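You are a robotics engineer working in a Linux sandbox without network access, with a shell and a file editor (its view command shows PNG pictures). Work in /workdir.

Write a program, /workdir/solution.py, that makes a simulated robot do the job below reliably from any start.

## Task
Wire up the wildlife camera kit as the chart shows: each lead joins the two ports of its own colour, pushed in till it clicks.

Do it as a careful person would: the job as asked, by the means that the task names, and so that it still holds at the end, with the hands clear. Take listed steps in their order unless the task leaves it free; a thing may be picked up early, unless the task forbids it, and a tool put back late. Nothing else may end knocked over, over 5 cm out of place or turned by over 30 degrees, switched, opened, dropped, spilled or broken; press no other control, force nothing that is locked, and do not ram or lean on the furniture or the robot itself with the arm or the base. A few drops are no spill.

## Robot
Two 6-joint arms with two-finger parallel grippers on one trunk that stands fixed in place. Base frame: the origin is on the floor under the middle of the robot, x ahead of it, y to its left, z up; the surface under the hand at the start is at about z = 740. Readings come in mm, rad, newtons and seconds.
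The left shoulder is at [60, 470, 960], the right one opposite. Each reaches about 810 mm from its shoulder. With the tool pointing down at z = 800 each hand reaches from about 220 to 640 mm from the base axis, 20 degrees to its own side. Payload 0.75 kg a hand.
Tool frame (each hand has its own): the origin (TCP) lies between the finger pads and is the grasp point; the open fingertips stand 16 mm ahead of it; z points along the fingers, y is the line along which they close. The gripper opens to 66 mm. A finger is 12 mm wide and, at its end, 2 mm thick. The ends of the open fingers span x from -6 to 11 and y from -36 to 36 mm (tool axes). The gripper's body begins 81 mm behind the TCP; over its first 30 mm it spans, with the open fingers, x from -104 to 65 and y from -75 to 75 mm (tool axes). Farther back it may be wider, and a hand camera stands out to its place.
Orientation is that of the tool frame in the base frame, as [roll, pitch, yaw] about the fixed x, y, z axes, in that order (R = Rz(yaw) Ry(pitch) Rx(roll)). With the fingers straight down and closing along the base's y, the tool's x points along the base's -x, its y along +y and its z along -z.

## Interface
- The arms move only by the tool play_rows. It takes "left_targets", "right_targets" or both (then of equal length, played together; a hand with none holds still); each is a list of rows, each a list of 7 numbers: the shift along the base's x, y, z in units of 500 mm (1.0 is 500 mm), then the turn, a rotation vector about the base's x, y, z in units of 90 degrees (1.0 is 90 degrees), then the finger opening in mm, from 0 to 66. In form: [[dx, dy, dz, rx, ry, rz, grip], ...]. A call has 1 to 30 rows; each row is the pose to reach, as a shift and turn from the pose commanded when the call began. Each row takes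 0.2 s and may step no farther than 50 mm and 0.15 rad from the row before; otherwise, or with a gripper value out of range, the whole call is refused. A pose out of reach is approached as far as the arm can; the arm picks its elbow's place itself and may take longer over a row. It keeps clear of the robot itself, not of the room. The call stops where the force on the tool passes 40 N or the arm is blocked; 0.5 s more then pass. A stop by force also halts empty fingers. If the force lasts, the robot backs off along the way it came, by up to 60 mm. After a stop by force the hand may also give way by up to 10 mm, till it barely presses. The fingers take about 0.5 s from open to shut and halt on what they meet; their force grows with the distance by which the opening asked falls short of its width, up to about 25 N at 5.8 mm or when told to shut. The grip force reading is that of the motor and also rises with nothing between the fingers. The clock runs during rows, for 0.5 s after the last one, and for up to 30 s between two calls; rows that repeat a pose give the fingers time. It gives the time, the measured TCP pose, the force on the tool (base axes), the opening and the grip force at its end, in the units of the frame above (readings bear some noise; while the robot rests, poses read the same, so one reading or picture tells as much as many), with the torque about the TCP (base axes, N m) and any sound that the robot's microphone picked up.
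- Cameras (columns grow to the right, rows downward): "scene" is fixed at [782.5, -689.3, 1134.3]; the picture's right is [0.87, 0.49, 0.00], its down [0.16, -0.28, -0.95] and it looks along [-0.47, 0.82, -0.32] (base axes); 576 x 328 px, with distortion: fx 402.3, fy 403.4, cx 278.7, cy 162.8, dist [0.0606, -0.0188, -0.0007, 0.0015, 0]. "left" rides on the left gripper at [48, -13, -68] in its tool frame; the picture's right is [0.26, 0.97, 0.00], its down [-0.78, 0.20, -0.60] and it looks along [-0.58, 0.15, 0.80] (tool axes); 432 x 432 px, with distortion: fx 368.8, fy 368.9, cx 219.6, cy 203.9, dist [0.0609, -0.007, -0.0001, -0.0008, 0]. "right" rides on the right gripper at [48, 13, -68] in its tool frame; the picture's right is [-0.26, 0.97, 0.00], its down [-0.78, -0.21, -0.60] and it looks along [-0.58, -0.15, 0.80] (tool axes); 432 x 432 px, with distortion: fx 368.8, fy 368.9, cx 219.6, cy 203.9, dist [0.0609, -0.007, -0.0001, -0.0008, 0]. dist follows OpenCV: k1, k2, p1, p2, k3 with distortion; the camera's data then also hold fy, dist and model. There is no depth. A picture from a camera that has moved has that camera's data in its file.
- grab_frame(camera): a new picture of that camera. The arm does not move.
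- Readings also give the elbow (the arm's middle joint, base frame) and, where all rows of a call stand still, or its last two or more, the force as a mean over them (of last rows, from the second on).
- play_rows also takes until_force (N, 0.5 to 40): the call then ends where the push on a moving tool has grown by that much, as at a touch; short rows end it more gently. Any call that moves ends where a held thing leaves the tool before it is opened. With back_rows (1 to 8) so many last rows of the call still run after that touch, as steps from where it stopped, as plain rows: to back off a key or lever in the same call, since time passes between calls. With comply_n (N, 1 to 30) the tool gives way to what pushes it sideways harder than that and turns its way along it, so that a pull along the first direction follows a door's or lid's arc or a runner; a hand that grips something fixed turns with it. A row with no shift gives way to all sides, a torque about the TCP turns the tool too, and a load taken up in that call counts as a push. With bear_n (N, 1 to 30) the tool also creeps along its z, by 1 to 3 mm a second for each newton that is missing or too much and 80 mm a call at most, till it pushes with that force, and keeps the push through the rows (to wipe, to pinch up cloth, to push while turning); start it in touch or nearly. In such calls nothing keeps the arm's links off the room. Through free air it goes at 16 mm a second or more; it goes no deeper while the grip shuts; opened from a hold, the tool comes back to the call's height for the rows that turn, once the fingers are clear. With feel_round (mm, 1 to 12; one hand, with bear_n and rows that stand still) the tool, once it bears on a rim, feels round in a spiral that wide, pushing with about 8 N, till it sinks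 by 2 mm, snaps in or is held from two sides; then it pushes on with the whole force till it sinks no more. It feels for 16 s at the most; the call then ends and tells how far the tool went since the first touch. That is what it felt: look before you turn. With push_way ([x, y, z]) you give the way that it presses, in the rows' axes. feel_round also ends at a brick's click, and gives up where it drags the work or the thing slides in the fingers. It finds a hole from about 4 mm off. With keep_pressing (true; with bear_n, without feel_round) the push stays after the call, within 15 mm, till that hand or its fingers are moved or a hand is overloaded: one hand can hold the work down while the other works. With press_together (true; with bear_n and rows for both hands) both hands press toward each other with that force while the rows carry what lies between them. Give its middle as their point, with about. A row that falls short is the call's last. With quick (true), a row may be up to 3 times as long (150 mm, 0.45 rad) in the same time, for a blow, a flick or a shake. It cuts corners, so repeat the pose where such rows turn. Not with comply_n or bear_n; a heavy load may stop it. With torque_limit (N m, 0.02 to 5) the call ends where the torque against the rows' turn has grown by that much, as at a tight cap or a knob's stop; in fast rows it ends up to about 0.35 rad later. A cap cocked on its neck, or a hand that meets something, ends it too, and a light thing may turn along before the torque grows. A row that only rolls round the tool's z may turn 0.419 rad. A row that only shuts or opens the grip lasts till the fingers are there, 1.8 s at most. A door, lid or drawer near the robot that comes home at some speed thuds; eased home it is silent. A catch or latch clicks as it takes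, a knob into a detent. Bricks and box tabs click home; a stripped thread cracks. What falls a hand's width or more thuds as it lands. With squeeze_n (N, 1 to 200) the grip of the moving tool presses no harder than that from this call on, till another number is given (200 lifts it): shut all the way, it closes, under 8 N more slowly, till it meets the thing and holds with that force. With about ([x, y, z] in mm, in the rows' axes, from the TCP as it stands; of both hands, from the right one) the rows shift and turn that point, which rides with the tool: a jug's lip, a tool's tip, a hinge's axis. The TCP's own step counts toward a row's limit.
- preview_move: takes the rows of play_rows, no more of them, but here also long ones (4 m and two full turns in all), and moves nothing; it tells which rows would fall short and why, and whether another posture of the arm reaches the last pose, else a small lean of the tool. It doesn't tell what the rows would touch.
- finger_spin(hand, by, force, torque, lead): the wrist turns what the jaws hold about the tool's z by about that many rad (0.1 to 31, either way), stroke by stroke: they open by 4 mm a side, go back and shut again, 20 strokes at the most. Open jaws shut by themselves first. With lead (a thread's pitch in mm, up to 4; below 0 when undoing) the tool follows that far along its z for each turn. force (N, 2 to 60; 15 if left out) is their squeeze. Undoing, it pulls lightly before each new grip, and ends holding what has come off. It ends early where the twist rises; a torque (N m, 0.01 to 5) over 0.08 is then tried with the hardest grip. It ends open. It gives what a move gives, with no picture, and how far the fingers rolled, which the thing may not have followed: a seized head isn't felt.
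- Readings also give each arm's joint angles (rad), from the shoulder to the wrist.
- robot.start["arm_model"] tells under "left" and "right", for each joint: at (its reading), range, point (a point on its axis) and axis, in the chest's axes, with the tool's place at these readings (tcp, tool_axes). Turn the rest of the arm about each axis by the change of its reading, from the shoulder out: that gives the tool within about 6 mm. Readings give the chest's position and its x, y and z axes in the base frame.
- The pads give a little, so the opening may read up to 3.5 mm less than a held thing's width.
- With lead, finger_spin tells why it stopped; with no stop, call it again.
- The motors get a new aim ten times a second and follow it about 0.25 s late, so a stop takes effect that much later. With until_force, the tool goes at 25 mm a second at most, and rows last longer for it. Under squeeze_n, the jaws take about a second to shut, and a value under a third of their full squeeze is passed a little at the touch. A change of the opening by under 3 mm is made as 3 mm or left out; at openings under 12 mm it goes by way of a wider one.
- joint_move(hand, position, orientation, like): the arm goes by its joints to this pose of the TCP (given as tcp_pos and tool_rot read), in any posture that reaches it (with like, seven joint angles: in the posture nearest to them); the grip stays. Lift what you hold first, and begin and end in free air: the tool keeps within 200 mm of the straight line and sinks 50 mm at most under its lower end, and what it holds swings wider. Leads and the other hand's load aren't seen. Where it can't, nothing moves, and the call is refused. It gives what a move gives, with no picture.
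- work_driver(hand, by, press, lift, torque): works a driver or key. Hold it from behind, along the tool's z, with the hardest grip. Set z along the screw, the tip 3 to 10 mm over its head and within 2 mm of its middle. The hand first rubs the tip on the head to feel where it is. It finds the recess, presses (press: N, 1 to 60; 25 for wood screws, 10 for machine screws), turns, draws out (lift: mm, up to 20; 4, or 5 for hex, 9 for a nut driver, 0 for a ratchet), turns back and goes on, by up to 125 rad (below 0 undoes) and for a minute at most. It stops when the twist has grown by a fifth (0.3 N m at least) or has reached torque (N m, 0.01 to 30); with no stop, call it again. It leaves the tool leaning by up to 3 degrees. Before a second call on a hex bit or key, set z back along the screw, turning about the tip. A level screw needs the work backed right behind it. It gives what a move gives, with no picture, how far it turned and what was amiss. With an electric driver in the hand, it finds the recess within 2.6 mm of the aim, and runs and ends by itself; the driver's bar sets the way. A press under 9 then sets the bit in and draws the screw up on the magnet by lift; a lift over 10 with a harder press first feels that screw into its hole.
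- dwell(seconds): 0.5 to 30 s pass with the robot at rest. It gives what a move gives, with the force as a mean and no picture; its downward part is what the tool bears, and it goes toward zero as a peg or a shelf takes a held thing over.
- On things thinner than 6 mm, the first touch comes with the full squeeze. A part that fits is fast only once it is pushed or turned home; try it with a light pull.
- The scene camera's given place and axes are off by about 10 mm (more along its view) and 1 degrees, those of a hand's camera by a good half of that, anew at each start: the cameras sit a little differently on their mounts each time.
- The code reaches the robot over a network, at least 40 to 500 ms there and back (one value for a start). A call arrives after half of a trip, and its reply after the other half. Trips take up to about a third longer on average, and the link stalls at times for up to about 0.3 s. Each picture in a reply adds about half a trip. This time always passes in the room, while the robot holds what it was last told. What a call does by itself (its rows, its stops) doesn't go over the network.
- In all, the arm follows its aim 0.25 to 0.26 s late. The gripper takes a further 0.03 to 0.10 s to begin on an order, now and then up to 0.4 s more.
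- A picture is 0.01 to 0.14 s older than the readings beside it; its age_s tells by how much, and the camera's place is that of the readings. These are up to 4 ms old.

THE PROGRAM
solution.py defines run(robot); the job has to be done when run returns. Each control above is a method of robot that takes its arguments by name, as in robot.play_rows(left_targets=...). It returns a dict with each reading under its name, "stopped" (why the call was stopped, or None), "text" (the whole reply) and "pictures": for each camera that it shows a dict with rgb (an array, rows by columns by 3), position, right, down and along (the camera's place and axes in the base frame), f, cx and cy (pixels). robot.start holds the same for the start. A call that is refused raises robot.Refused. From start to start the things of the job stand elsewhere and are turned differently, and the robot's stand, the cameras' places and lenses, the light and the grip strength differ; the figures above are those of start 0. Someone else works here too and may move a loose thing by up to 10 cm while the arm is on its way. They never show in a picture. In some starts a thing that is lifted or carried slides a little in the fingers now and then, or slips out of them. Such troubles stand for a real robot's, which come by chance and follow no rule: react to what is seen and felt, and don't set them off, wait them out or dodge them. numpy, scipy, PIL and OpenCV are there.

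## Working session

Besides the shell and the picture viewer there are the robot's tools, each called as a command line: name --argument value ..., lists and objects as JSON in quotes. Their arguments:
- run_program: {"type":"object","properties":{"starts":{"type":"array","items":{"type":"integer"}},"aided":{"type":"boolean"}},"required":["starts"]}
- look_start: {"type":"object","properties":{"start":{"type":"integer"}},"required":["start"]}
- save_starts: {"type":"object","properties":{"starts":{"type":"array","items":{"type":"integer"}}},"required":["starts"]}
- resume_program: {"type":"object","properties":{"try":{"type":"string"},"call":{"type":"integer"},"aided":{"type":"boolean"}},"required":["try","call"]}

Start 0 reads:
time_s: 0.0
left_tcp_pos: [378.1, 175.8, 976.5]
left_tool_rot: [3.131, -0.012, 3.14]
left_contact_force: [0.1, -0.3, 0.0]
left_wrist_torque: [-0.04, 0.02, 0.01]
left_width: 65.9
left_gripper_force: 0.1
left_joint angles: [0.745, 0.286, 0.0, 1.47, 0.0, 1.403, 0.744]
left_elbow: [164.0, 374.0, 1231.0]
right_tcp_pos: [336.5, -103.7, 976.6]
right_tool_rot: [-3.129, -0.009, -3.138]
right_contact_force: [-0.4, 0.0, 0.4]
right_wrist_torque: [0.03, -0.03, 0.01]
right_width: 65.9
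right_gripper_force: 0.0
right_joint angles: [0.923, 0.374, 0.0, 1.335, 0.0, 1.447, 0.92]
right_elbow: [159.0, -337.9, 1217.9]
chest position: [-0.0, -0.1, 959.9]
chest axes: [[1.0, 0.0, 0.0], [0.0, 1.0, 0.0], [0.0, 0.0, 1.0]]
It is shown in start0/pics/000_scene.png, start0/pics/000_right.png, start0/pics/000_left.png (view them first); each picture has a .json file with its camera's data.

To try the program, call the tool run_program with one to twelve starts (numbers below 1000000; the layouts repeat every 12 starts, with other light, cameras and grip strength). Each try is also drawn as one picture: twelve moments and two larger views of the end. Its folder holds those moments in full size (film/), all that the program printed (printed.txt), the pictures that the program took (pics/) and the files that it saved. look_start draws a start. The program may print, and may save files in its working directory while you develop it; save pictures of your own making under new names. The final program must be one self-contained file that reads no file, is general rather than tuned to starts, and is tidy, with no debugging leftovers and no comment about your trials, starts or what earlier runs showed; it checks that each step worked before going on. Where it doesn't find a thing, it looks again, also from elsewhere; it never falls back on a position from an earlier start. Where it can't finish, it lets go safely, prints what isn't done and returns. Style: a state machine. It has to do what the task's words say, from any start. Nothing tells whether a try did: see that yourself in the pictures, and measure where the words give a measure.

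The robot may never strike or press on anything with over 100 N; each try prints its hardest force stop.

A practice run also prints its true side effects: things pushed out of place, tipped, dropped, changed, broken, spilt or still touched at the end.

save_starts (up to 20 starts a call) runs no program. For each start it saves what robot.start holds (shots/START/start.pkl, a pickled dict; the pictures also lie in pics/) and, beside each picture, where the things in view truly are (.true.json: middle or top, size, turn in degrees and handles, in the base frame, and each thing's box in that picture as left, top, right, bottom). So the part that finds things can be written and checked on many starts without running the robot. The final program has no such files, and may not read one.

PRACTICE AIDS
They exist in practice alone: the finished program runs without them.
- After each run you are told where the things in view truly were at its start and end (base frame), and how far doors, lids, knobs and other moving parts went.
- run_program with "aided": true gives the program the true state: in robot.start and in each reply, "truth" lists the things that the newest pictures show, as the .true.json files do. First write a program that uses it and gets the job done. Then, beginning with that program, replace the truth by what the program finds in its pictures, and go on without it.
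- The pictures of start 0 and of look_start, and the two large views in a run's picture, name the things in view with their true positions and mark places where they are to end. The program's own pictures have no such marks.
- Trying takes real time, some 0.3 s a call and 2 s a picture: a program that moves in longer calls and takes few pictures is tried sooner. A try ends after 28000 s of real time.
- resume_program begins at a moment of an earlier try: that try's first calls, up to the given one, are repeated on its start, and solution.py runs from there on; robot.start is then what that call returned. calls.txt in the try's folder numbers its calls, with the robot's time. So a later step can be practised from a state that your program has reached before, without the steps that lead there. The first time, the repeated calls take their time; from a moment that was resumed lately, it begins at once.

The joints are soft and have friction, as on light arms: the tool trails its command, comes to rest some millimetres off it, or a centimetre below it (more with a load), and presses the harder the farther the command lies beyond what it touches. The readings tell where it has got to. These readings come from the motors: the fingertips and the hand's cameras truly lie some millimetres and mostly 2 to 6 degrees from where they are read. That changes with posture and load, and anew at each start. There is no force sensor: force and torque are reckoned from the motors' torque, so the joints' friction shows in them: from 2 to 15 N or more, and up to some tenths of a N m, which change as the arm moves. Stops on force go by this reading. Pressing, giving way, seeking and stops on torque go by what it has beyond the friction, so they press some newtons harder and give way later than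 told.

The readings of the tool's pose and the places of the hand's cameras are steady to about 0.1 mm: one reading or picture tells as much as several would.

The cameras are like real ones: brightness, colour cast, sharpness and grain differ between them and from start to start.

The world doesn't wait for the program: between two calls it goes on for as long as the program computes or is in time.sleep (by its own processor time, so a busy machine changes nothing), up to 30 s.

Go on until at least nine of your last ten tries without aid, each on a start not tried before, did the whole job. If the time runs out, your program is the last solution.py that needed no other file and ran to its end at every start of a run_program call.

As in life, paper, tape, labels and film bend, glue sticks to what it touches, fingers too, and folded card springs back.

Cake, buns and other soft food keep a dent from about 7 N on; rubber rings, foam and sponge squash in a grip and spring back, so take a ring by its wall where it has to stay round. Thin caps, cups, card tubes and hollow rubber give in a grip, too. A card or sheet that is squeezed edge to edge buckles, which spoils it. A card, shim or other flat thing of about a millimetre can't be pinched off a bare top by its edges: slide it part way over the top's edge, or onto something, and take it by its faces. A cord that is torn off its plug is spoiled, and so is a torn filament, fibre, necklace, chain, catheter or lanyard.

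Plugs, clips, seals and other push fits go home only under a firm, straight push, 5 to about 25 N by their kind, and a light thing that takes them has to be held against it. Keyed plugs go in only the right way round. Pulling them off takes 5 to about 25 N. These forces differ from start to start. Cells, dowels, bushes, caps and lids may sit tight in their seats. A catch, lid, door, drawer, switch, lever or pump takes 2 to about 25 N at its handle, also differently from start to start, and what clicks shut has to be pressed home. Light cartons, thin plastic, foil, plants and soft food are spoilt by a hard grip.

```bash
cd /workdir; ls -laR . | head -50; cat start0/pics/*.json; nproc; free -g; python3 -c "import numpy, scipy, cv2, PIL; print(numpy.__version__, scipy.__version__, cv2.__version__, PIL.__version__)"; python3 --version
```

```text
.:
total 16
drwxr-xr-x  4 agent agent 4096 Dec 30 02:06 .
drwxr-xr-x 22 root  root  4096 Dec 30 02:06 ..
drwxr-xr-x  2 agent agent 4096 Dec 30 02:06 pics
drwxr-xr-x  3 agent agent 4096 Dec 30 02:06 start0

./pics:
total 8
drwxr-xr-x 2 agent agent 4096 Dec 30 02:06 .
drwxr-xr-x 4 agent agent 4096 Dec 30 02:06 ..

./start0:
total 12
drwxr-xr-x 3 agent agent 4096 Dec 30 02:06 .
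drwxr-xr-x 4 agent agent 4096 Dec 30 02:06 ..
drwxr-xr-x 2 agent agent 4096 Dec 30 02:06 pics

./start0/pics:
total 892
drwxr-xr-x 2 agent agent   4096 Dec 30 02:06 .
drwxr-xr-x 3 agent agent   4096 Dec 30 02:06 ..
-rw-r--r-- 1 agent agent    272 Jan  1  1970 000_left.json
-rw-r--r-- 1 agent agent 295417 Jan  1  1970 000_left.png
-rw-r--r-- 1 agent agent    276 Jan  1  1970 000_right.json
-rw-r--r-- 1 agent agent 287602 Jan  1  1970 000_right.png
-rw-r--r-- 1 agent agent    273 Jan  1  1970 000_scene.json
-rw-r--r-- 1 agent agent 299961 Jan  1  1970 000_scene.png
{"position": [331.4, 162.6, 1044.1], "right": [-0.2543, 0.967, 0.0128], "down": [0.7828, 0.1982, 0.5898], "along": [0.5678, 0.16, -0.8074], "f": 368.8, "cx": 219.6, "cy": 203.9, "fy": 368.9, "dist": [0.0609, -0.007, -0.0001, -0.0008, 0], "model": "radial", "age_s": 0.017}{"position": [290.7, -90.5, 1044.9], "right": [0.2516, 0.9678, -0.014], "down": [0.7816, -0.1947, 0.5927], "along": [0.5708, -0.1601, -0.8053], "f": 368.8, "cx": 219.6, "cy": 203.9, "fy": 368.9, "dist": [0.0609, -0.007, -0.0001, -0.0008, 0], "model": "radial", "age_s": 0.022}{"position": [782.5, -689.3, 1134.3], "right": [0.8692, 0.4945, 0.0], "down": [0.1574, -0.2768, -0.948], "along": [-0.4687, 0.824, -0.3184], "f": 402.3, "cx": 278.7, "cy": 162.8, "fy": 403.4, "dist": [0.0606, -0.0188, -0.0007, 0.0015, 0], "model": "radial", "age_s": 0.093}2
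               total        used        free      shared  buff/cache   available
Mem:               3           0           3           0           0           3
Swap:              0           0           0
2.3.5 1.16.1 4.12.0 12.3.0
Python 3.13.15
```

View /workdir/start0/pics/000_scene.png

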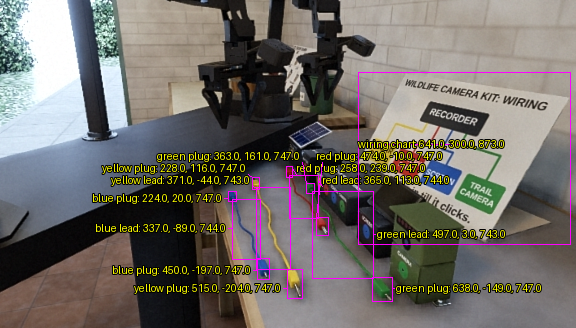

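View /workdir/start0/pics/000_right.png

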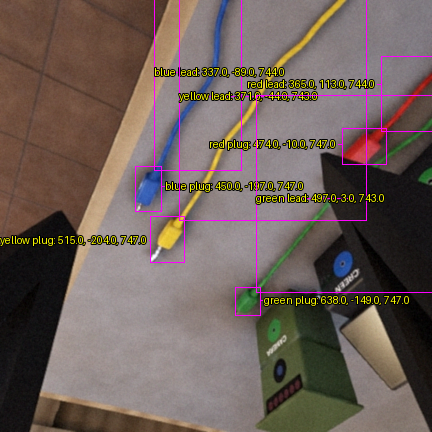

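View /workdir/start0/pics/000_left.png

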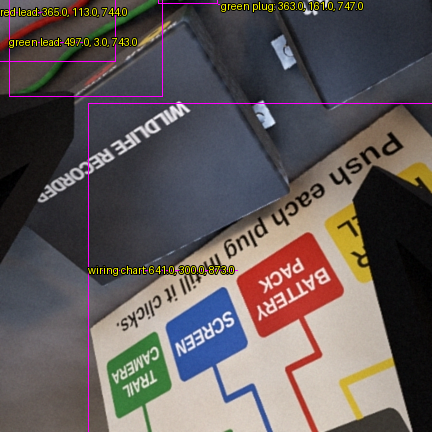

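save_starts --starts '[0,1,2,3,4,5,6,7,8,9,10,11]'

```text
shots/0: start.pkl, pics/000_scene.true.json, pics/000_right.true.json, pics/000_left.true.json
shots/1: start.pkl, pics/000_scene.true.json, pics/000_right.true.json, pics/000_left.true.json
shots/2: start.pkl, pics/000_scene.true.json, pics/000_right.true.json, pics/000_left.true.json
shots/3: start.pkl, pics/000_scene.true.json, pics/000_right.true.json, pics/000_left.true.json
shots/4: start.pkl, pics/000_scene.true.json, pics/000_right.true.json, pics/000_left.true.json
shots/5: start.pkl, pics/000_scene.true.json, pics/000_right.true.json, pics/000_left.true.json
shots/6: start.pkl, pics/000_scene.true.json, pics/000_right.true.json, pics/000_left.true.json
shots/7: start.pkl, pics/000_scene.true.json, pics/000_right.true.json, pics/000_left.true.json
shots/8: start.pkl, pics/000_scene.true.json, pics/000_right.true.json, pics/000_left.true.json
shots/9: start.pkl, pics/000_scene.true.json, pics/000_right.true.json, pics/000_left.true.json
shots/10: start.pkl, pics/000_scene.true.json, pics/000_right.true.json, pics/000_left.true.json
shots/11: start.pkl, pics/000_scene.true.json, pics/000_right.true.json, pics/000_left.true.json
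```

look_start --start 1

```text
time_s: 0.0
left_tcp_pos: [459.5, 305.0, 998.9]
left_tool_rot: [3.136, -0.016, 3.141]
left_contact_force: [-0.8, 0.7, 0.7]
left_wrist_torque: [-0.03, 0.02, 0.0]
left_width: 66.0
left_gripper_force: 0.0
left_joint angles: [0.391, 0.271, 0.0, 1.415, 0.002, 1.473, 0.389]
left_elbow: [187.1, 417.9, 1232.9]
right_tcp_pos: [333.8, -114.2, 976.8]
right_tool_rot: [-3.13, -0.009, -3.138]
right_contact_force: [-0.6, -0.3, 0.1]
right_wrist_torque: [-0.01, 0.01, -0.01]
right_width: 66.0
right_gripper_force: 0.0
right_joint angles: [0.916, 0.337, 0.0, 1.391, 0.0, 1.428, 0.911]
right_elbow: [155.0, -346.9, 1223.1]
chest position: [0.1, 0.0, 960.1]
chest axes: [[1.0, 0.0002, 0.0], [-0.0002, 1.0, 0.0], [0.0, 0.0, 1.0]]
pictures: runs/002_start1/pics/000_scene.png, runs/002_start1/pics/000_right.png, runs/002_start1/pics/000_left.png
```

```bash
cd /workdir; ls -R shots/0 runs; cat shots/0/pics/000_scene.true.json; echo; python3 -c "
import pickle
d=pickle.load(open('shots/0/start.pkl','rb'))
for k,v in d.items():
    if k=='pictures':
        for c,p in v.items(): print(c,{a:(b if a!='rgb' else b.shape) for a,b in p.items()})
    else: print(k,':',v)
"
```

```text
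runs:
002_start1

runs/002_start1:
pics

runs/002_start1/pics:
000_left.json
000_left.png
000_right.json
000_right.png
000_scene.json
000_scene.png

shots/0:
pics
start.pkl

shots/0/pics:
000_left.json
000_left.png
000_left.true.json
000_right.json
000_right.png
000_right.true.json
000_scene.json
000_scene.png
000_scene.true.json
{"time_s": 0.0, "things": [{"name": "blue lead", "centre": [337.0, -89.0, 744.0], "corners": [[432.0, -180.0, 747.0], [432.0, -180.0, 747.0], [242.0, 3.0, 747.0], [242.0, 3.0, 747.0]], "top_z": 748.0, "box": [232, 199, 260, 259]}, {"name": "blue plug", "centre": [224.0, 20.0, 747.0], "size": [15.0, 15.0, 54.0], "yaw": -47.0, "tilt": 90, "foot_top_z": [740.0, 755.0], "box": [228, 191, 236, 201]}, {"name": "blue plug", "centre": [450.0, -197.0, 747.0], "size": [15.0, 15.0, 54.0], "yaw": -44.0, "tilt": 90, "foot_top_z": [740.0, 755.0], "box": [257, 258, 269, 279]}, {"name": "yellow lead", "centre": [371.0, -44.0, 743.0], "corners": [[493.0, -180.0, 747.0], [250.0, 91.0, 747.0], [250.0, 91.0, 747.0], [493.0, -180.0, 747.0]], "top_z": 748.0, "box": [256, 187, 290, 269]}, {"name": "yellow plug", "centre": [228.0, 116.0, 747.0], "size": [15.0, 15.0, 70.0], "yaw": -55.0, "tilt": 90, "foot_top_z": [740.0, 755.0], "box": [252, 177, 259, 189]}, {"name": "yellow plug", "centre": [515.0, -204.0, 747.0], "size": [15.0, 15.0, 70.0], "yaw": -48.0, "tilt": 90, "foot_top_z": [740.0, 755.0], "box": [287, 269, 302, 298]}, {"name": "red lead", "centre": [365.0, 113.0, 744.0], "corners": [[453.0, 15.0, 747.0], [278.0, 213.0, 747.0], [278.0, 213.0, 747.0], [453.0, 15.0, 747.0]], "top_z": 748.0, "box": [289, 175, 318, 218]}, {"name": "red plug", "centre": [258.0, 239.0, 747.0], "size": [15.0, 15.0, 70.0], "yaw": -53.0, "tilt": 90, "foot_top_z": [740.0, 755.0], "box": [286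, 166, 292, 177]}, {"name": "red plug", "centre": [474.0, -10.0, 747.0], "size": [15.0, 15.0, 70.0], "yaw": -56.0, "tilt": 90, "foot_top_z": [740.0, 755.0], "box": [316, 217, 328, 235]}, {"name": "green lead", "centre": [497.0, 3.0, 743.0], "corners": [[620.0, -132.0, 747.0], [379.0, 141.0, 747.0], [379.0, 141.0, 747.0], [620.0, -132.0, 747.0]], "top_z": 748.0, "box": [312, 191, 373, 278]}, {"name": "green plug", "centre": [363.0, 161.0, 747.0], "size": [15.0, 15.0, 54.0], "yaw": -58.0, "tilt": 90, "foot_top_z": [740.0, 755.0], "box": [306, 183, 314, 193]}, {"name": "green plug", "centre": [638.0, -149.0, 747.0], "size": [15.0, 15.0, 54.0], "yaw": -50.0, "tilt": 90, "foot_top_z": [740.0, 755.0], "box": [372, 277, 392, 301]}, {"name": "wiring chart", "centre": [641.0, 300.0, 873.0], "size": [420.0, 193.0, 265.0], "yaw": -34.0, "tilt": 0, "foot_top_z": [740.0, 1005.0], "box": [358, 72, 570, 244]}]}
stopped : None
text : time_s: 0.0
left_tcp_pos: [378.1, 175.8, 976.5]
left_tool_rot: [3.131, -0.012, 3.14]
left_contact_force: [0.1, -0.3, 0.0]
left_wrist_torque: [-0.04, 0.02, 0.01]
left_width: 65.9
left_gripper_force: 0.1
left_joint angles: [0.745, 0.286, 0.0, 1.47, 0.0, 1.403, 0.744]
left_elbow: [164.0, 374.0, 1231.0]
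right_tcp_pos: [336.5, -103.7, 976.6]
right_tool_rot: [-3.129, -0.009, -3.138]
right_contact_force: [-0.4, 0.0, 0.4]
right_wrist_torque: [0.03, -0.03, 0.01]
right_width: 65.9
right_gripper_force: 0.0
right_joint angles: [0.923, 0.374, 0.0, 1.335, 0.0, 1.447, 0.92]
right_elbow: [159.0, -337.9, 1217.9]
chest position: [-0.0, -0.1, 959.9]
chest axes: [[1.0, 0.0, 0.0], [0.0, 1.0, 0.0], [0.0, 0.0, 1.0]]
time_s : 0.0
left_tcp_pos : [378.1, 175.8, 976.5]
left_tool_rot : [3.131, -0.012, 3.14]
left_contact_force : [0.1, -0.3, 0.0]
left_wrist_torque : [-0.04, 0.02, 0.01]
left_width : 65.9
left_gripper_force : 0.1
left_joint angles : [0.745, 0.286, 0.0, 1.47, 0.0, 1.403, 0.744]
left_elbow : [164.0, 374.0, 1231.0]
right_tcp_pos : [336.5, -103.7, 976.6]
right_tool_rot : [-3.129, -0.009, -3.138]
right_contact_force : [-0.4, 0.0, 0.4]
right_wrist_torque : [0.03, -0.03, 0.01]
right_width : 65.9
right_gripper_force : 0.0
right_joint angles : [0.923, 0.374, 0.0, 1.335, 0.0, 1.447, 0.92]
right_elbow : [159.0, -337.9, 1217.9]
chest position : [-0.0, -0.1, 959.9]
chest axes : [[1.0, 0.0, 0.0], [0.0, 1.0, 0.0], [0.0, 0.0, 1.0]]
scene {'position': array([ 782.5, -689.3, 1134.3]), 'right': array([0.8692, 0.4945, 0.    ]), 'down': array([ 0.1574, -0.2768, -0.948 ]), 'along': array([-0.4687,  0.824 , -0.3184]), 'f': 402.3, 'cx': 278.7, 'cy': 162.8, 'fy': 403.4, 'dist': array([ 0.0606, -0.0188, -0.0007,  0.0015,  0.    ]), 'model': 'radial', 'age_s': 0.093, 'rgb': (328, 576, 3)}
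right {'position': array([ 290.7,  -90.5, 1044.9]), 'right': array([ 0.2516,  0.9678, -0.014 ]), 'down': array([ 0.7816, -0.1947,  0.5927]), 'along': array([ 0.5708, -0.1601, -0.8053]), 'f': 368.8, 'cx': 219.6, 'cy': 203.9, 'fy': 368.9, 'dist': array([ 0.0609, -0.007 , -0.0001, -0.0008,  0.    ]), 'model': 'radial', 'age_s': 0.022, 'rgb': (432, 432, 3)}
left {'position': array([ 331.4,  162.6, 1044.1]), 'right': array([-0.2543,  0.967 ,  0.0128]), 'down': array([0.7828, 0.1982, 0.5898]), 'along': array([ 0.5678,  0.16  , -0.8074]), 'f': 368.8, 'cx': 219.6, 'cy': 203.9, 'fy': 368.9, 'dist': array([ 0.0609, -0.007 , -0.0001, -0.0008,  0.    ]), 'model': 'radial', 'age_s': 0.017, 'rgb': (432, 432, 3)}
arm_model : {'left': {'at': [0.74613, 0.28606, 0.0, 1.46922, 0.0007, 1.40342, 0.74299], 'range': [[-3.05433, 3.05433], [-1.81514, 1.22173], [0.0, 0.0], [0.03491, 3.10669], [-3.05433, 3.05433], [-1.8326, 2.19911], [-3.05433, 3.05433]], 'point': [[60.0, 470.0, -48.0], [60.0, 470.0, 0.0], [60.0, 470.0, 0.0], [164.1, 373.8, 271.0], [308.5, 240.3, 234.3], [380.7, 173.6, 216.0], [379.3, 174.8, 111.2]], 'axis': [[0.0, 0.0, -1.0], [0.6788, 0.7343, 0.0], [0.0, 0.0, 0.0], [0.6788, 0.7343, 0.0], [-0.7219, 0.6673, 0.1834], [0.6787, 0.7344, -0.0007], [0.013, -0.0111, 0.9999]], 'slides': [False, False, False, False, False, False, False], 'tcp': [378.1, 175.8, 16.3], 'tool_axes': [[-0.9999, 0.0022, 0.0123], [0.0023, 0.9999, 0.0111], [-0.0122, 0.0111, -0.9999]]}, 'right': {'at': [0.92398, 0.37315, 0.0, 1.33588, 0.0007, 1.44775, 0.91926], 'range': [[-3.05433, 3.05433], [-1.81514, 1.22173], [0.0, 0.0], [0.03491, 3.10669], [-3.05433, 3.05433], [-1.8326, 2.19911], [-3.05433, 3.05433]], 'point': [[60.0, -470.0, -48.1], [60.0, -470.0, 0.0], [60.0, -470.0, 0.0], [159.3, -338.5, 257.7], [278.7, -180.4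, 230.1], [338.4, -101.4, 216.4], [337.4, -102.6, 111.6]], 'axis': [[0.0, 0.0, 1.0], [-0.798, 0.6027, 0.0], [0.0, 0.0, 0.0], [-0.798, 0.6027, 0.0], [0.597, 0.7904, -0.1376], [-0.7979, 0.6028, 0.0007], [-0.0096, -0.0115, -0.9999]], 'slides': [False, False, False, False, False, False, False], 'tcp': [336.6, -103.7, 16.6], 'tool_axes': [[-1.0, -0.0037, 0.0088], [-0.0038, 0.9999, -0.0115], [-0.0088, -0.0115, -0.9999]]}}
```

```bash
cd /workdir; python3 -c "
from PIL import Image
for g in range(3):
    W=Image.new('RGB',(576*2*3//2,328*2*3//2))
    for i in range(4):
        im=Image.open(f'shots/{g*4+i}/pics/000_scene.png').resize((864,492),Image.LANCZOS)
        W.paste(im,((i%2)*864,(i//2)*492))
    W.save(f'pics/scenes{g}.png')
"
```

```text
(no output)
```

View /workdir/pics/scenes0.png

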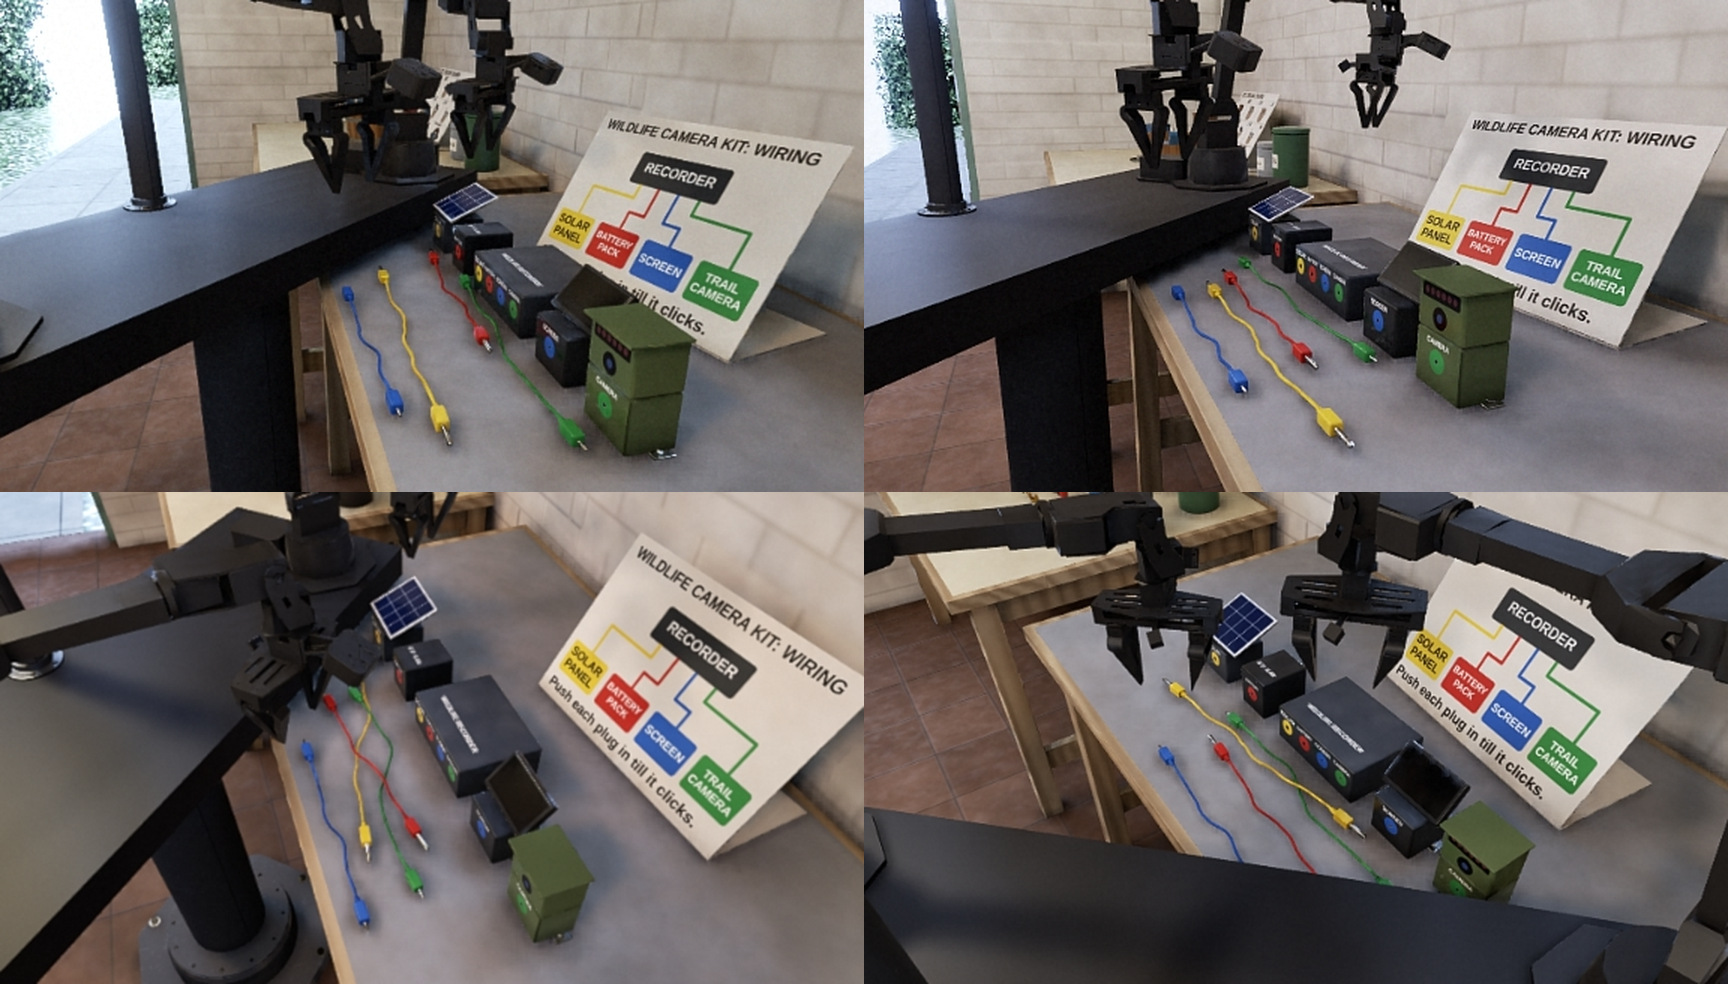

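View /workdir/pics/scenes1.png

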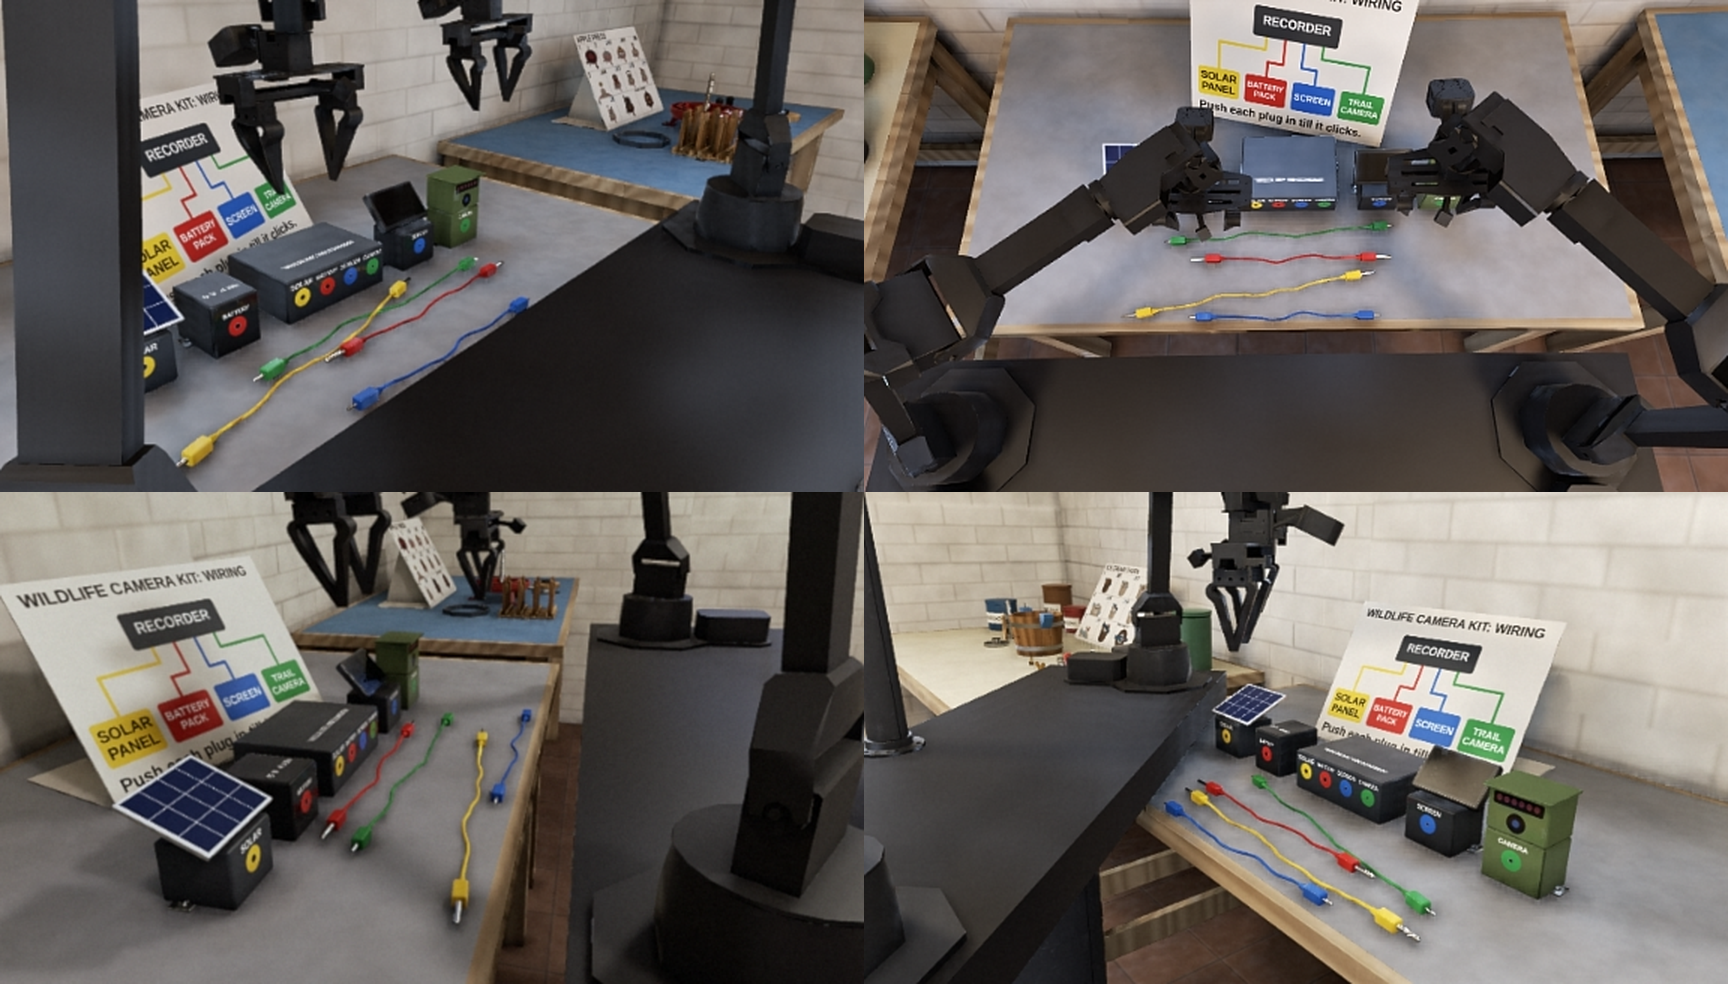

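View /workdir/pics/scenes2.png

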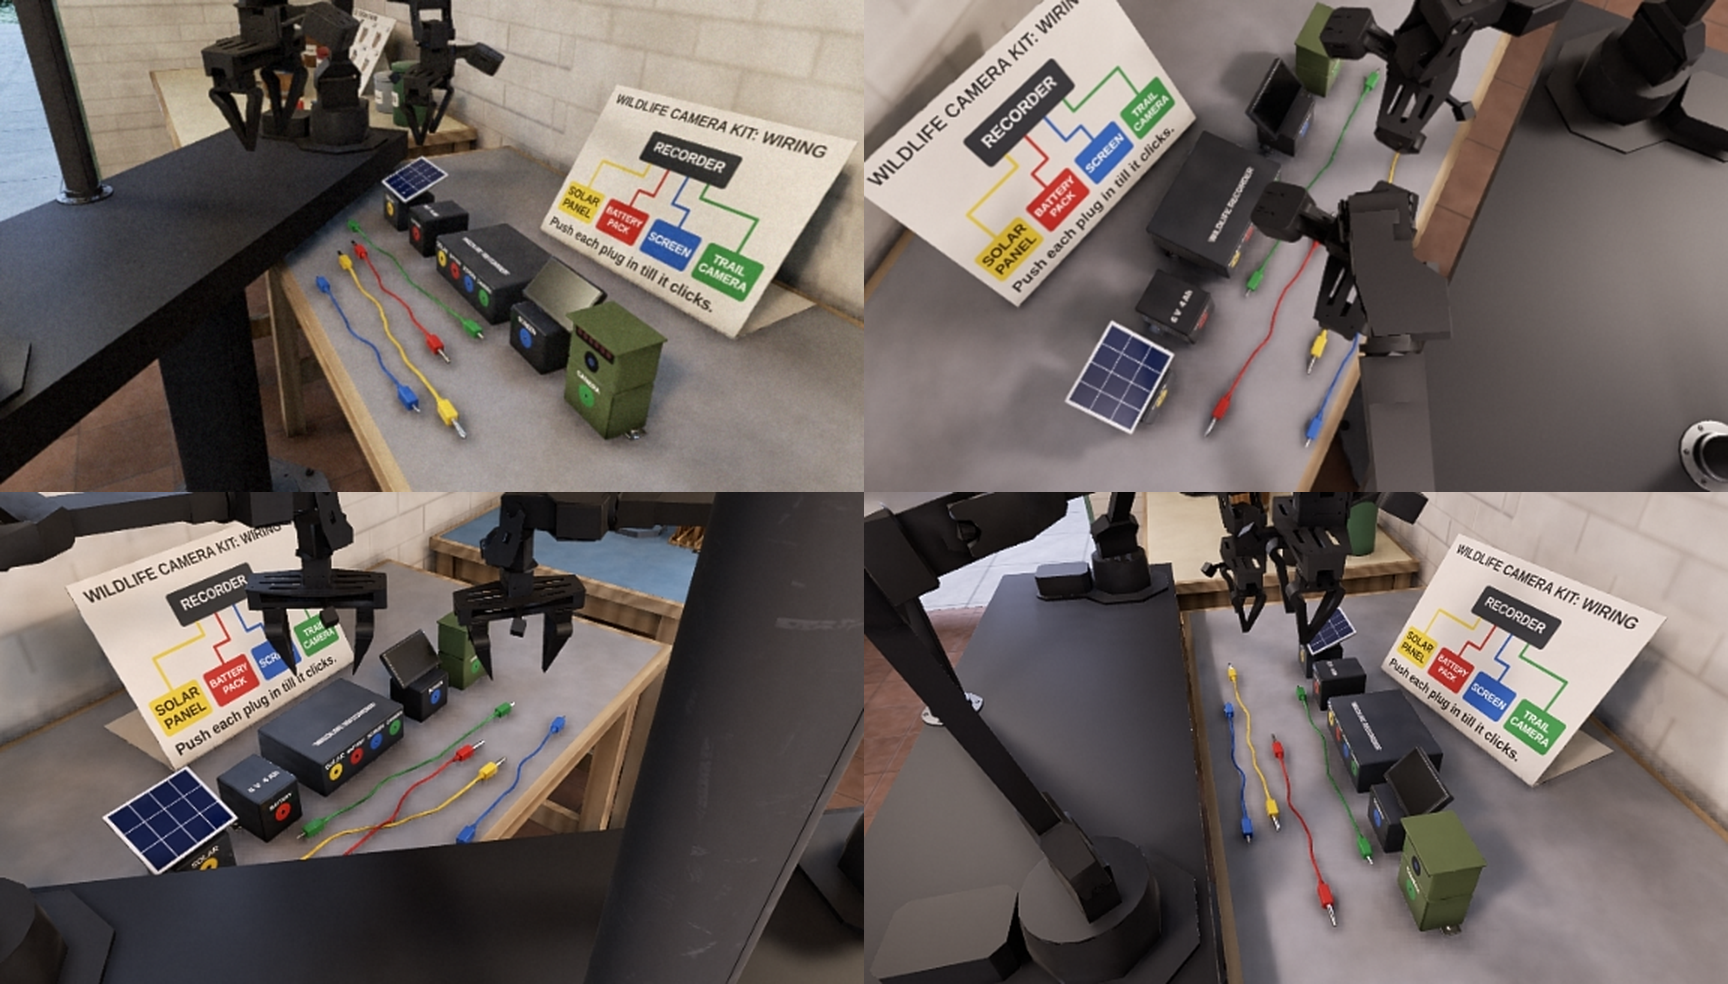

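```bash
cd /workdir; python3 -c "
import json,pickle
for s in range(12):
    d=pickle.load(open(f'shots/{s}/start.pkl','rb'))
    print('START',s,'L',d['left_tcp_pos'],d['left_tool_rot'],'R',d['right_tcp_pos'],d['right_tool_rot'],'chest',d['chest position'],'cam',d['pictures']['scene']['position'],d['pictures']['scene']['f'],d['pictures']['scene']['rgb'].shape, d['pictures']['left']['f'],d['pictures']['left']['rgb'].shape, d['arm_model']['left']['point'][1])
    seen={}
    for c in ['scene','left','right']:
        for t in json.load(open(f'shots/{s}/pics/000_{c}.true.json'))['things']:
            seen[(t['name'],tuple(t['centre']))]=t
    for k in sorted(seen):
        t=seen[k]
        if 'lead' in t['name']: continue
        print('   ',t['name'],t['centre'],t.get('size'),t.get('yaw'),t.get('tilt'),t.get('foot_top_z'))
"
```

```text
START 0 L [378.1, 175.8, 976.5] [3.131, -0.012, 3.14] R [336.5, -103.7, 976.6] [-3.129, -0.009, -3.138] chest [-0.0, -0.1, 959.9] cam [ 782.5 -689.3 1134.3] 402.3 (328, 576, 3) 368.8 (432, 432, 3) [60.0, 470.0, 0.0]
    blue plug [224.0, 20.0, 747.0] [15.0, 15.0, 54.0] -47.0 90 [740.0, 755.0]
    blue plug [450.0, -197.0, 747.0] [15.0, 15.0, 54.0] -44.0 90 [740.0, 755.0]
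    green plug [363.0, 161.0, 747.0] [15.0, 15.0, 54.0] -58.0 90 [740.0, 755.0]
    green plug [638.0, -149.0, 747.0] [15.0, 15.0, 54.0] -50.0 90 [740.0, 755.0]
    red plug [258.0, 239.0, 747.0] [15.0, 15.0, 70.0] -53.0 90 [740.0, 755.0]
    red plug [474.0, -10.0, 747.0] [15.0, 15.0, 70.0] -56.0 90 [740.0, 755.0]
    wiring chart [641.0, 300.0, 873.0] [420.0, 193.0, 265.0] -34.0 0 [740.0, 1005.0]
    yellow plug [228.0, 116.0, 747.0] [15.0, 15.0, 70.0] -55.0 90 [740.0, 755.0]
    yellow plug [515.0, -204.0, 747.0] [15.0, 15.0, 70.0] -48.0 90 [740.0, 755.0]
START 1 L [459.5, 305.0, 998.9] [3.136, -0.016, 3.141] R [333.8, -114.2, 976.8] [-3.13, -0.009, -3.138] chest [0.1, 0.0, 960.1] cam [ 776.4 -778.8 1068.2] 423.2 (328, 576, 3) 368.8 (432, 432, 3) [60.0, 470.0, 0.0]
    blue plug [243.0, 18.0, 747.0] [15.0, 15.0, 54.0] -48.0 90 [740.0, 755.0]
    blue plug [466.0, -203.0, 747.0] [15.0, 15.0, 54.0] -45.0 90 [740.0, 755.0]
    green plug [262.0, 205.0, 747.0] [15.0, 15.0, 54.0] -49.0 90 [740.0, 755.0]
    green plug [569.0, -73.0, 747.0] [15.0, 15.0, 54.0] -46.0 90 [740.0, 755.0]
    red plug [275.0, 123.0, 747.0] [15.0, 15.0, 70.0] -44.0 90 [740.0, 755.0]
    red plug [507.0, -112.0, 747.0] [15.0, 15.0, 70.0] -49.0 90 [740.0, 755.0]
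    wiring chart [732.0, 286.0, 873.0] [420.0, 193.0, 265.0] -37.0 0 [740.0, 1005.0]
    yellow plug [285.0, 55.0, 747.0] [15.0, 15.0, 70.0] -51.0 90 [740.0, 755.0]
    yellow plug [591.0, -247.0, 747.0] [15.0, 15.0, 70.0] -45.0 90 [740.0, 755.0]
START 2 L [362.2, 301.8, 1043.5] [3.134, -0.012, 3.14] R [349.1, -46.8, 975.5] [-3.127, -0.009, -3.138] chest [-0.1, -0.1, 959.9] cam [ 705.9 -499.  1513.9] 418.1 (328, 576, 3) 368.8 (432, 432, 3) [60.0, 470.0, 0.0]
    blue plug [250.0, 84.0, 747.0] [15.0, 15.0, 54.0] -49.0 90 [740.0, 755.0]
    blue plug [472.0, -138.0, 747.0] [15.0, 15.0, 54.0] -45.0 90 [740.0, 755.0]
    green plug [254.0, 240.0, 748.0] [15.0, 15.0, 54.0] -33.0 89 [740.0, 756.0]
    green plug [515.0, -66.0, 747.0] [15.0, 15.0, 54.0] -53.0 90 [740.0, 755.0]
    red plug [218.0, 206.0, 747.0] [15.0, 15.0, 70.0] -83.0 90 [740.0, 755.0]
    red plug [483.0, 9.0, 747.0] [15.0, 15.0, 70.0] -49.0 90 [740.0, 755.0]
    yellow plug [424.0, -36.0, 747.0] [15.0, 15.0, 70.0] -65.0 90 [740.0, 755.0]
START 3 L [341.4, 85.7, 976.3] [3.129, -0.01, 3.138] R [321.3, -146.4, 1031.7] [-3.131, -0.008, -3.136] chest [-0.1, 0.0, 960.0] cam [-274.8 -173.2 1459.6] 436.1 (328, 576, 3) 368.8 (432, 432, 3) [60.0, 470.0, 0.0]
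    blue plug [424.0, 142.0, 747.0] [15.0, 15.0, 54.0] -141.0 90 [740.0, 755.0]
    green plug [231.0, -227.0, 747.0] [15.0, 15.0, 54.0] -138.0 90 [740.0, 755.0]
    green plug [529.0, 55.0, 747.0] [15.0, 15.0, 54.0] -139.0 90 [740.0, 755.0]
    red plug [456.0, 64.0, 747.0] [15.0, 15.0, 70.0] -137.0 90 [740.0, 755.0]
    wiring chart [608.0, -397.0, 873.0] [420.0, 193.0, 265.0] -141.0 0 [740.0, 1005.0]
    yellow plug [337.0, -160.0, 748.0] [15.0, 15.0, 70.0] -129.0 89 [739.0, 756.0]
    yellow plug [596.0, 182.0, 747.0] [15.0, 15.0, 70.0] -134.0 90 [740.0, 755.0]
START 4 L [331.7, 119.3, 1012.7] [3.131, -0.011, 3.136] R [353.3, -222.3, 1039.7] [-3.133, -0.01, -3.136] chest [0.0, 0.1, 959.8] cam [-159.5  530.2 1205.9] 436.1 (328, 576, 3) 368.8 (432, 432, 3) [60.0, 470.0, 0.0]
    blue plug [272.0, -217.0, 747.0] [15.0, 15.0, 54.0] -91.0 90 [740.0, 755.0]
    blue plug [279.0, 97.0, 747.0] [15.0, 15.0, 54.0] -95.0 90 [740.0, 755.0]
    green plug [404.0, 132.0, 747.0] [15.0, 15.0, 54.0] -85.0 90 [740.0, 755.0]
    green plug [415.0, -279.0, 747.0] [15.0, 15.0, 54.0] -94.0 90 [740.0, 755.0]
    red plug [370.0, 41.0, 747.0] [15.0, 15.0, 70.0] -88.0 90 [740.0, 755.0]
    red plug [374.0, -289.0, 747.0] [15.0, 15.0, 70.0] -93.0 90 [740.0, 755.0]
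    yellow plug [342.0, 279.0, 747.0] [15.0, 15.0, 70.0] -110.0 90 [740.0, 755.0]
    yellow plug [439.0, -139.0, 748.0] [15.0, 15.0, 70.0] -73.0 88 [739.0, 756.0]
START 5 L [342.9, 81.2, 1017.6] [3.128, -0.011, 3.135] R [342.4, -238.6, 1069.1] [-3.135, -0.012, -3.14] chest [-0.1, 0.0, 960.0] cam [  66.4  -25.  1694.2] 330.9 (328, 576, 3) 368.8 (432, 432, 3) [60.0, 470.0, 0.0]
    blue plug [260.0, -193.0, 747.0] [15.0, 15.0, 54.0] -90.0 90 [740.0, 755.0]
    blue plug [260.0, 121.0, 747.0] [15.0, 15.0, 54.0] -93.0 90 [740.0, 755.0]
    green plug [415.0, 178.0, 747.0] [15.0, 15.0, 54.0] -93.0 90 [740.0, 755.0]
    green plug [443.0, -235.0, 747.0] [15.0, 15.0, 54.0] -90.0 90 [740.0, 755.0]
    red plug [377.0, -215.0, 747.0] [15.0, 15.0, 70.0] -94.0 90 [740.0, 755.0]
    red plug [377.0, 115.0, 747.0] [15.0, 15.0, 70.0] -89.0 90 [740.0, 755.0]
    yellow plug [269.0, 242.0, 747.0] [15.0, 15.0, 70.0] -87.0 90 [740.0, 755.0]
    yellow plug [340.0, -182.0, 747.0] [15.0, 15.0, 70.0] -80.0 90 [740.0, 755.0]
START 6 L [395.0, 270.7, 1032.1] [3.134, -0.015, 3.138] R [334.4, -111.3, 977.1] [-3.131, -0.005, -3.138] chest [-0.1, 0.1, 960.0] cam [ 184.2  824.1 1119. ] 424.5 (328, 576, 3) 368.8 (432, 432, 3) [60.0, 470.0, 0.0]
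    blue plug [269.0, -219.0, 747.0] [15.0, 15.0, 54.0] -91.0 90 [740.0, 755.0]
    blue plug [274.0, 95.0, 747.0] [15.0, 15.0, 54.0] -94.0 90 [740.0, 755.0]
    green plug [397.0, -169.0, 747.0] [15.0, 15.0, 54.0] -95.0 90 [740.0, 755.0]
    green plug [407.0, 245.0, 747.0] [15.0, 15.0, 54.0] -98.0 90 [740.0, 755.0]
    red plug [449.0, -111.0, 747.0] [15.0, 15.0, 70.0] -93.0 90 [740.0, 755.0]
    red plug [450.0, 219.0, 747.0] [15.0, 15.0, 70.0] -89.0 90 [740.0, 755.0]
    yellow plug [278.0, 330.0, 747.0] [15.0, 15.0, 70.0] -90.0 90 [740.0, 755.0]
    yellow plug [327.0, -97.0, 747.0] [15.0, 15.0, 70.0] -84.0 90 [740.0, 755.0]
START 7 L [323.2, 142.3, 1040.6] [3.129, -0.011, 3.138] R [333.9, -112.8, 1037.3] [-3.13, -0.009, -3.138] chest [-0.1, -0.0, 960.1] cam [ 457.9 -852.5 1160. ] 436.1 (328, 576, 3) 368.8 (432, 432, 3) [60.0, 470.0, 0.0]
    blue plug [204.0, 31.0, 747.0] [15.0, 15.0, 54.0] -47.0 90 [740.0, 755.0]
    blue plug [432.0, -185.0, 747.0] [15.0, 15.0, 54.0] -43.0 90 [740.0, 755.0]
    green plug [316.0, 157.0, 747.0] [15.0, 15.0, 54.0] 125.0 90 [740.0, 755.0]
    green plug [550.0, -187.0, 747.0] [15.0, 15.0, 54.0] 109.0 90 [740.0, 755.0]
    red plug [241.0, 121.0, 747.0] [15.0, 15.0, 70.0] -38.0 90 [740.0, 755.0]
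    red plug [476.0, -110.0, 747.0] [15.0, 15.0, 70.0] -47.0 90 [740.0, 755.0]
    wiring chart [613.0, 373.0, 873.0] [420.0, 193.0, 265.0] -40.0 0 [740.0, 1005.0]
    yellow plug [227.0, 81.0, 747.0] [15.0, 15.0, 70.0] -53.0 90 [740.0, 755.0]
    yellow plug [520.0, -233.0, 747.0] [15.0, 15.0, 70.0] -47.0 90 [740.0, 755.0]
START 8 L [384.7, 159.4, 976.1] [3.131, -0.014, 3.139] R [309.3, -171.2, 1054.4] [-3.133, -0.009, -3.138] chest [0.0, 0.1, 960.0] cam [ 713.5 -746.3 1262. ] 405.0 (328, 576, 3) 368.8 (432, 432, 3) [60.0, 470.0, 0.0]
    blue plug [260.0, 2.0, 747.0] [15.0, 15.0, 54.0] -45.0 90 [740.0, 755.0]
    blue plug [494.0, -207.0, 747.0] [15.0, 15.0, 54.0] -42.0 90 [740.0, 755.0]
    green plug [207.0, 226.0, 747.0] [15.0, 15.0, 54.0] -46.0 90 [740.0, 755.0]
    green plug [527.0, -36.0, 747.0] [15.0, 15.0, 54.0] -43.0 90 [740.0, 755.0]
    red plug [261.0, 137.0, 747.0] [15.0, 15.0, 70.0] -44.0 90 [740.0, 755.0]
    red plug [494.0, -97.0, 747.0] [15.0, 15.0, 70.0] -48.0 90 [740.0, 755.0]
    wiring chart [776.0, 289.0, 873.0] [420.0, 193.0, 265.0] -40.0 0 [740.0, 1005.0]
    yellow plug [255.0, 90.0, 747.0] [15.0, 15.0, 70.0] -53.0 90 [740.0, 755.0]
    yellow plug [553.0, -220.0, 747.0] [15.0, 15.0, 70.0] -47.0 90 [740.0, 755.0]
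START 9 L [283.7, 51.6, 1064.1] [3.128, -0.009, 3.136] R [317.4, -154.2, 1049.9] [-3.129, -0.009, -3.138] chest [0.1, -0.1, 960.0] cam [ 284.6  263.4 1737.5] 436.1 (328, 576, 3) 368.8 (432, 432, 3) [60.0, 470.0, 0.0]
    blue plug [266.0, 193.0, 747.0] [15.0, 15.0, 54.0] -93.0 90 [740.0, 755.0]
    green plug [421.0, -381.0, 747.0] [15.0, 15.0, 54.0] -97.0 90 [740.0, 755.0]
    green plug [443.0, 32.0, 747.0] [15.0, 15.0, 54.0] -100.0 90 [740.0, 755.0]
    red plug [381.0, -95.0, 747.0] [15.0, 15.0, 70.0] -97.0 90 [740.0, 755.0]
    red plug [401.0, 235.0, 747.0] [15.0, 15.0, 70.0] -92.0 90 [740.0, 755.0]
    yellow plug [309.0, 90.0, 747.0] [15.0, 15.0, 70.0] -94.0 90 [740.0, 755.0]
    yellow plug [329.0, -340.0, 747.0] [15.0, 15.0, 70.0] -88.0 90 [740.0, 755.0]
START 10 L [324.4, 139.8, 1007.5] [3.129, -0.009, 3.138] R [337.7, -97.2, 975.9] [-3.131, -0.01, -3.138] chest [-0.1, 0.1, 959.8] cam [-334.5  114.6 1392.6] 436.1 (328, 576, 3) 368.8 (432, 432, 3) [60.0, 470.0, 0.0]
    blue plug [268.0, -30.0, 747.0] [15.0, 15.0, 54.0] -44.0 90 [740.0, 755.0]
    blue plug [505.0, -235.0, 747.0] [15.0, 15.0, 54.0] -41.0 90 [740.0, 755.0]
    green plug [313.0, 179.0, 747.0] [15.0, 15.0, 54.0] -60.0 90 [740.0, 755.0]
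    green plug [559.0, -154.0, 747.0] [15.0, 15.0, 54.0] -57.0 90 [740.0, 755.0]
    red plug [455.0, -72.0, 747.0] [15.0, 15.0, 70.0] -17.0 90 [740.0, 755.0]
    wiring chart [687.0, 309.0, 873.0] [420.0, 193.0, 265.0] -44.0 0 [740.0, 1005.0]
    yellow plug [407.0, -99.0, 747.0] [15.0, 15.0, 70.0] -66.0 90 [740.0, 755.0]
START 11 L [285.8, -29.2, 974.3] [3.124, -0.007, 3.136] R [319.5, -310.2, 1099.4] [-3.133, -0.01, -3.14] chest [-0.3, 0.0, 960.1] cam [ 196.9 -818.3 1365.1] 350.1 (328, 576, 3) 368.8 (432, 432, 3) [60.0, 470.0, 0.0]
    blue plug [242.0, -287.0, 747.0] [15.0, 15.0, 54.0] -92.0 90 [740.0, 755.0]
    blue plug [253.0, 26.0, 747.0] [15.0, 15.0, 54.0] -96.0 90 [740.0, 755.0]
    green plug [404.0, -360.0, 747.0] [15.0, 15.0, 54.0] -94.0 90 [740.0, 755.0]
    green plug [405.0, 54.0, 747.0] [15.0, 15.0, 54.0] -97.0 90 [740.0, 755.0]
    red plug [323.0, -104.0, 747.0] [15.0, 15.0, 70.0] -88.0 90 [740.0, 755.0]
    red plug [327.0, -434.0, 747.0] [15.0, 15.0, 70.0] -93.0 90 [740.0, 755.0]
    yellow plug [276.0, 165.0, 747.0] [15.0, 15.0, 70.0] -95.0 90 [740.0, 755.0]
    yellow plug [286.0, -265.0, 747.0] [15.0, 15.0, 70.0] -89.0 90 [740.0, 755.0]
```

```bash
cd /workdir; python3 -c "
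from PIL import Image
W=Image.new('RGB',(432*4,432*3))
for i in range(6):
    for j,c in enumerate(['left','right']):
        im=Image.open(f'shots/{i*2+1}/pics/000_{c}.png')
        W.paste(im,(((i%2)*2+j)*432,(i//2)*432))
W.save('pics/hands0.png')
"
```

```text
(no output)
```

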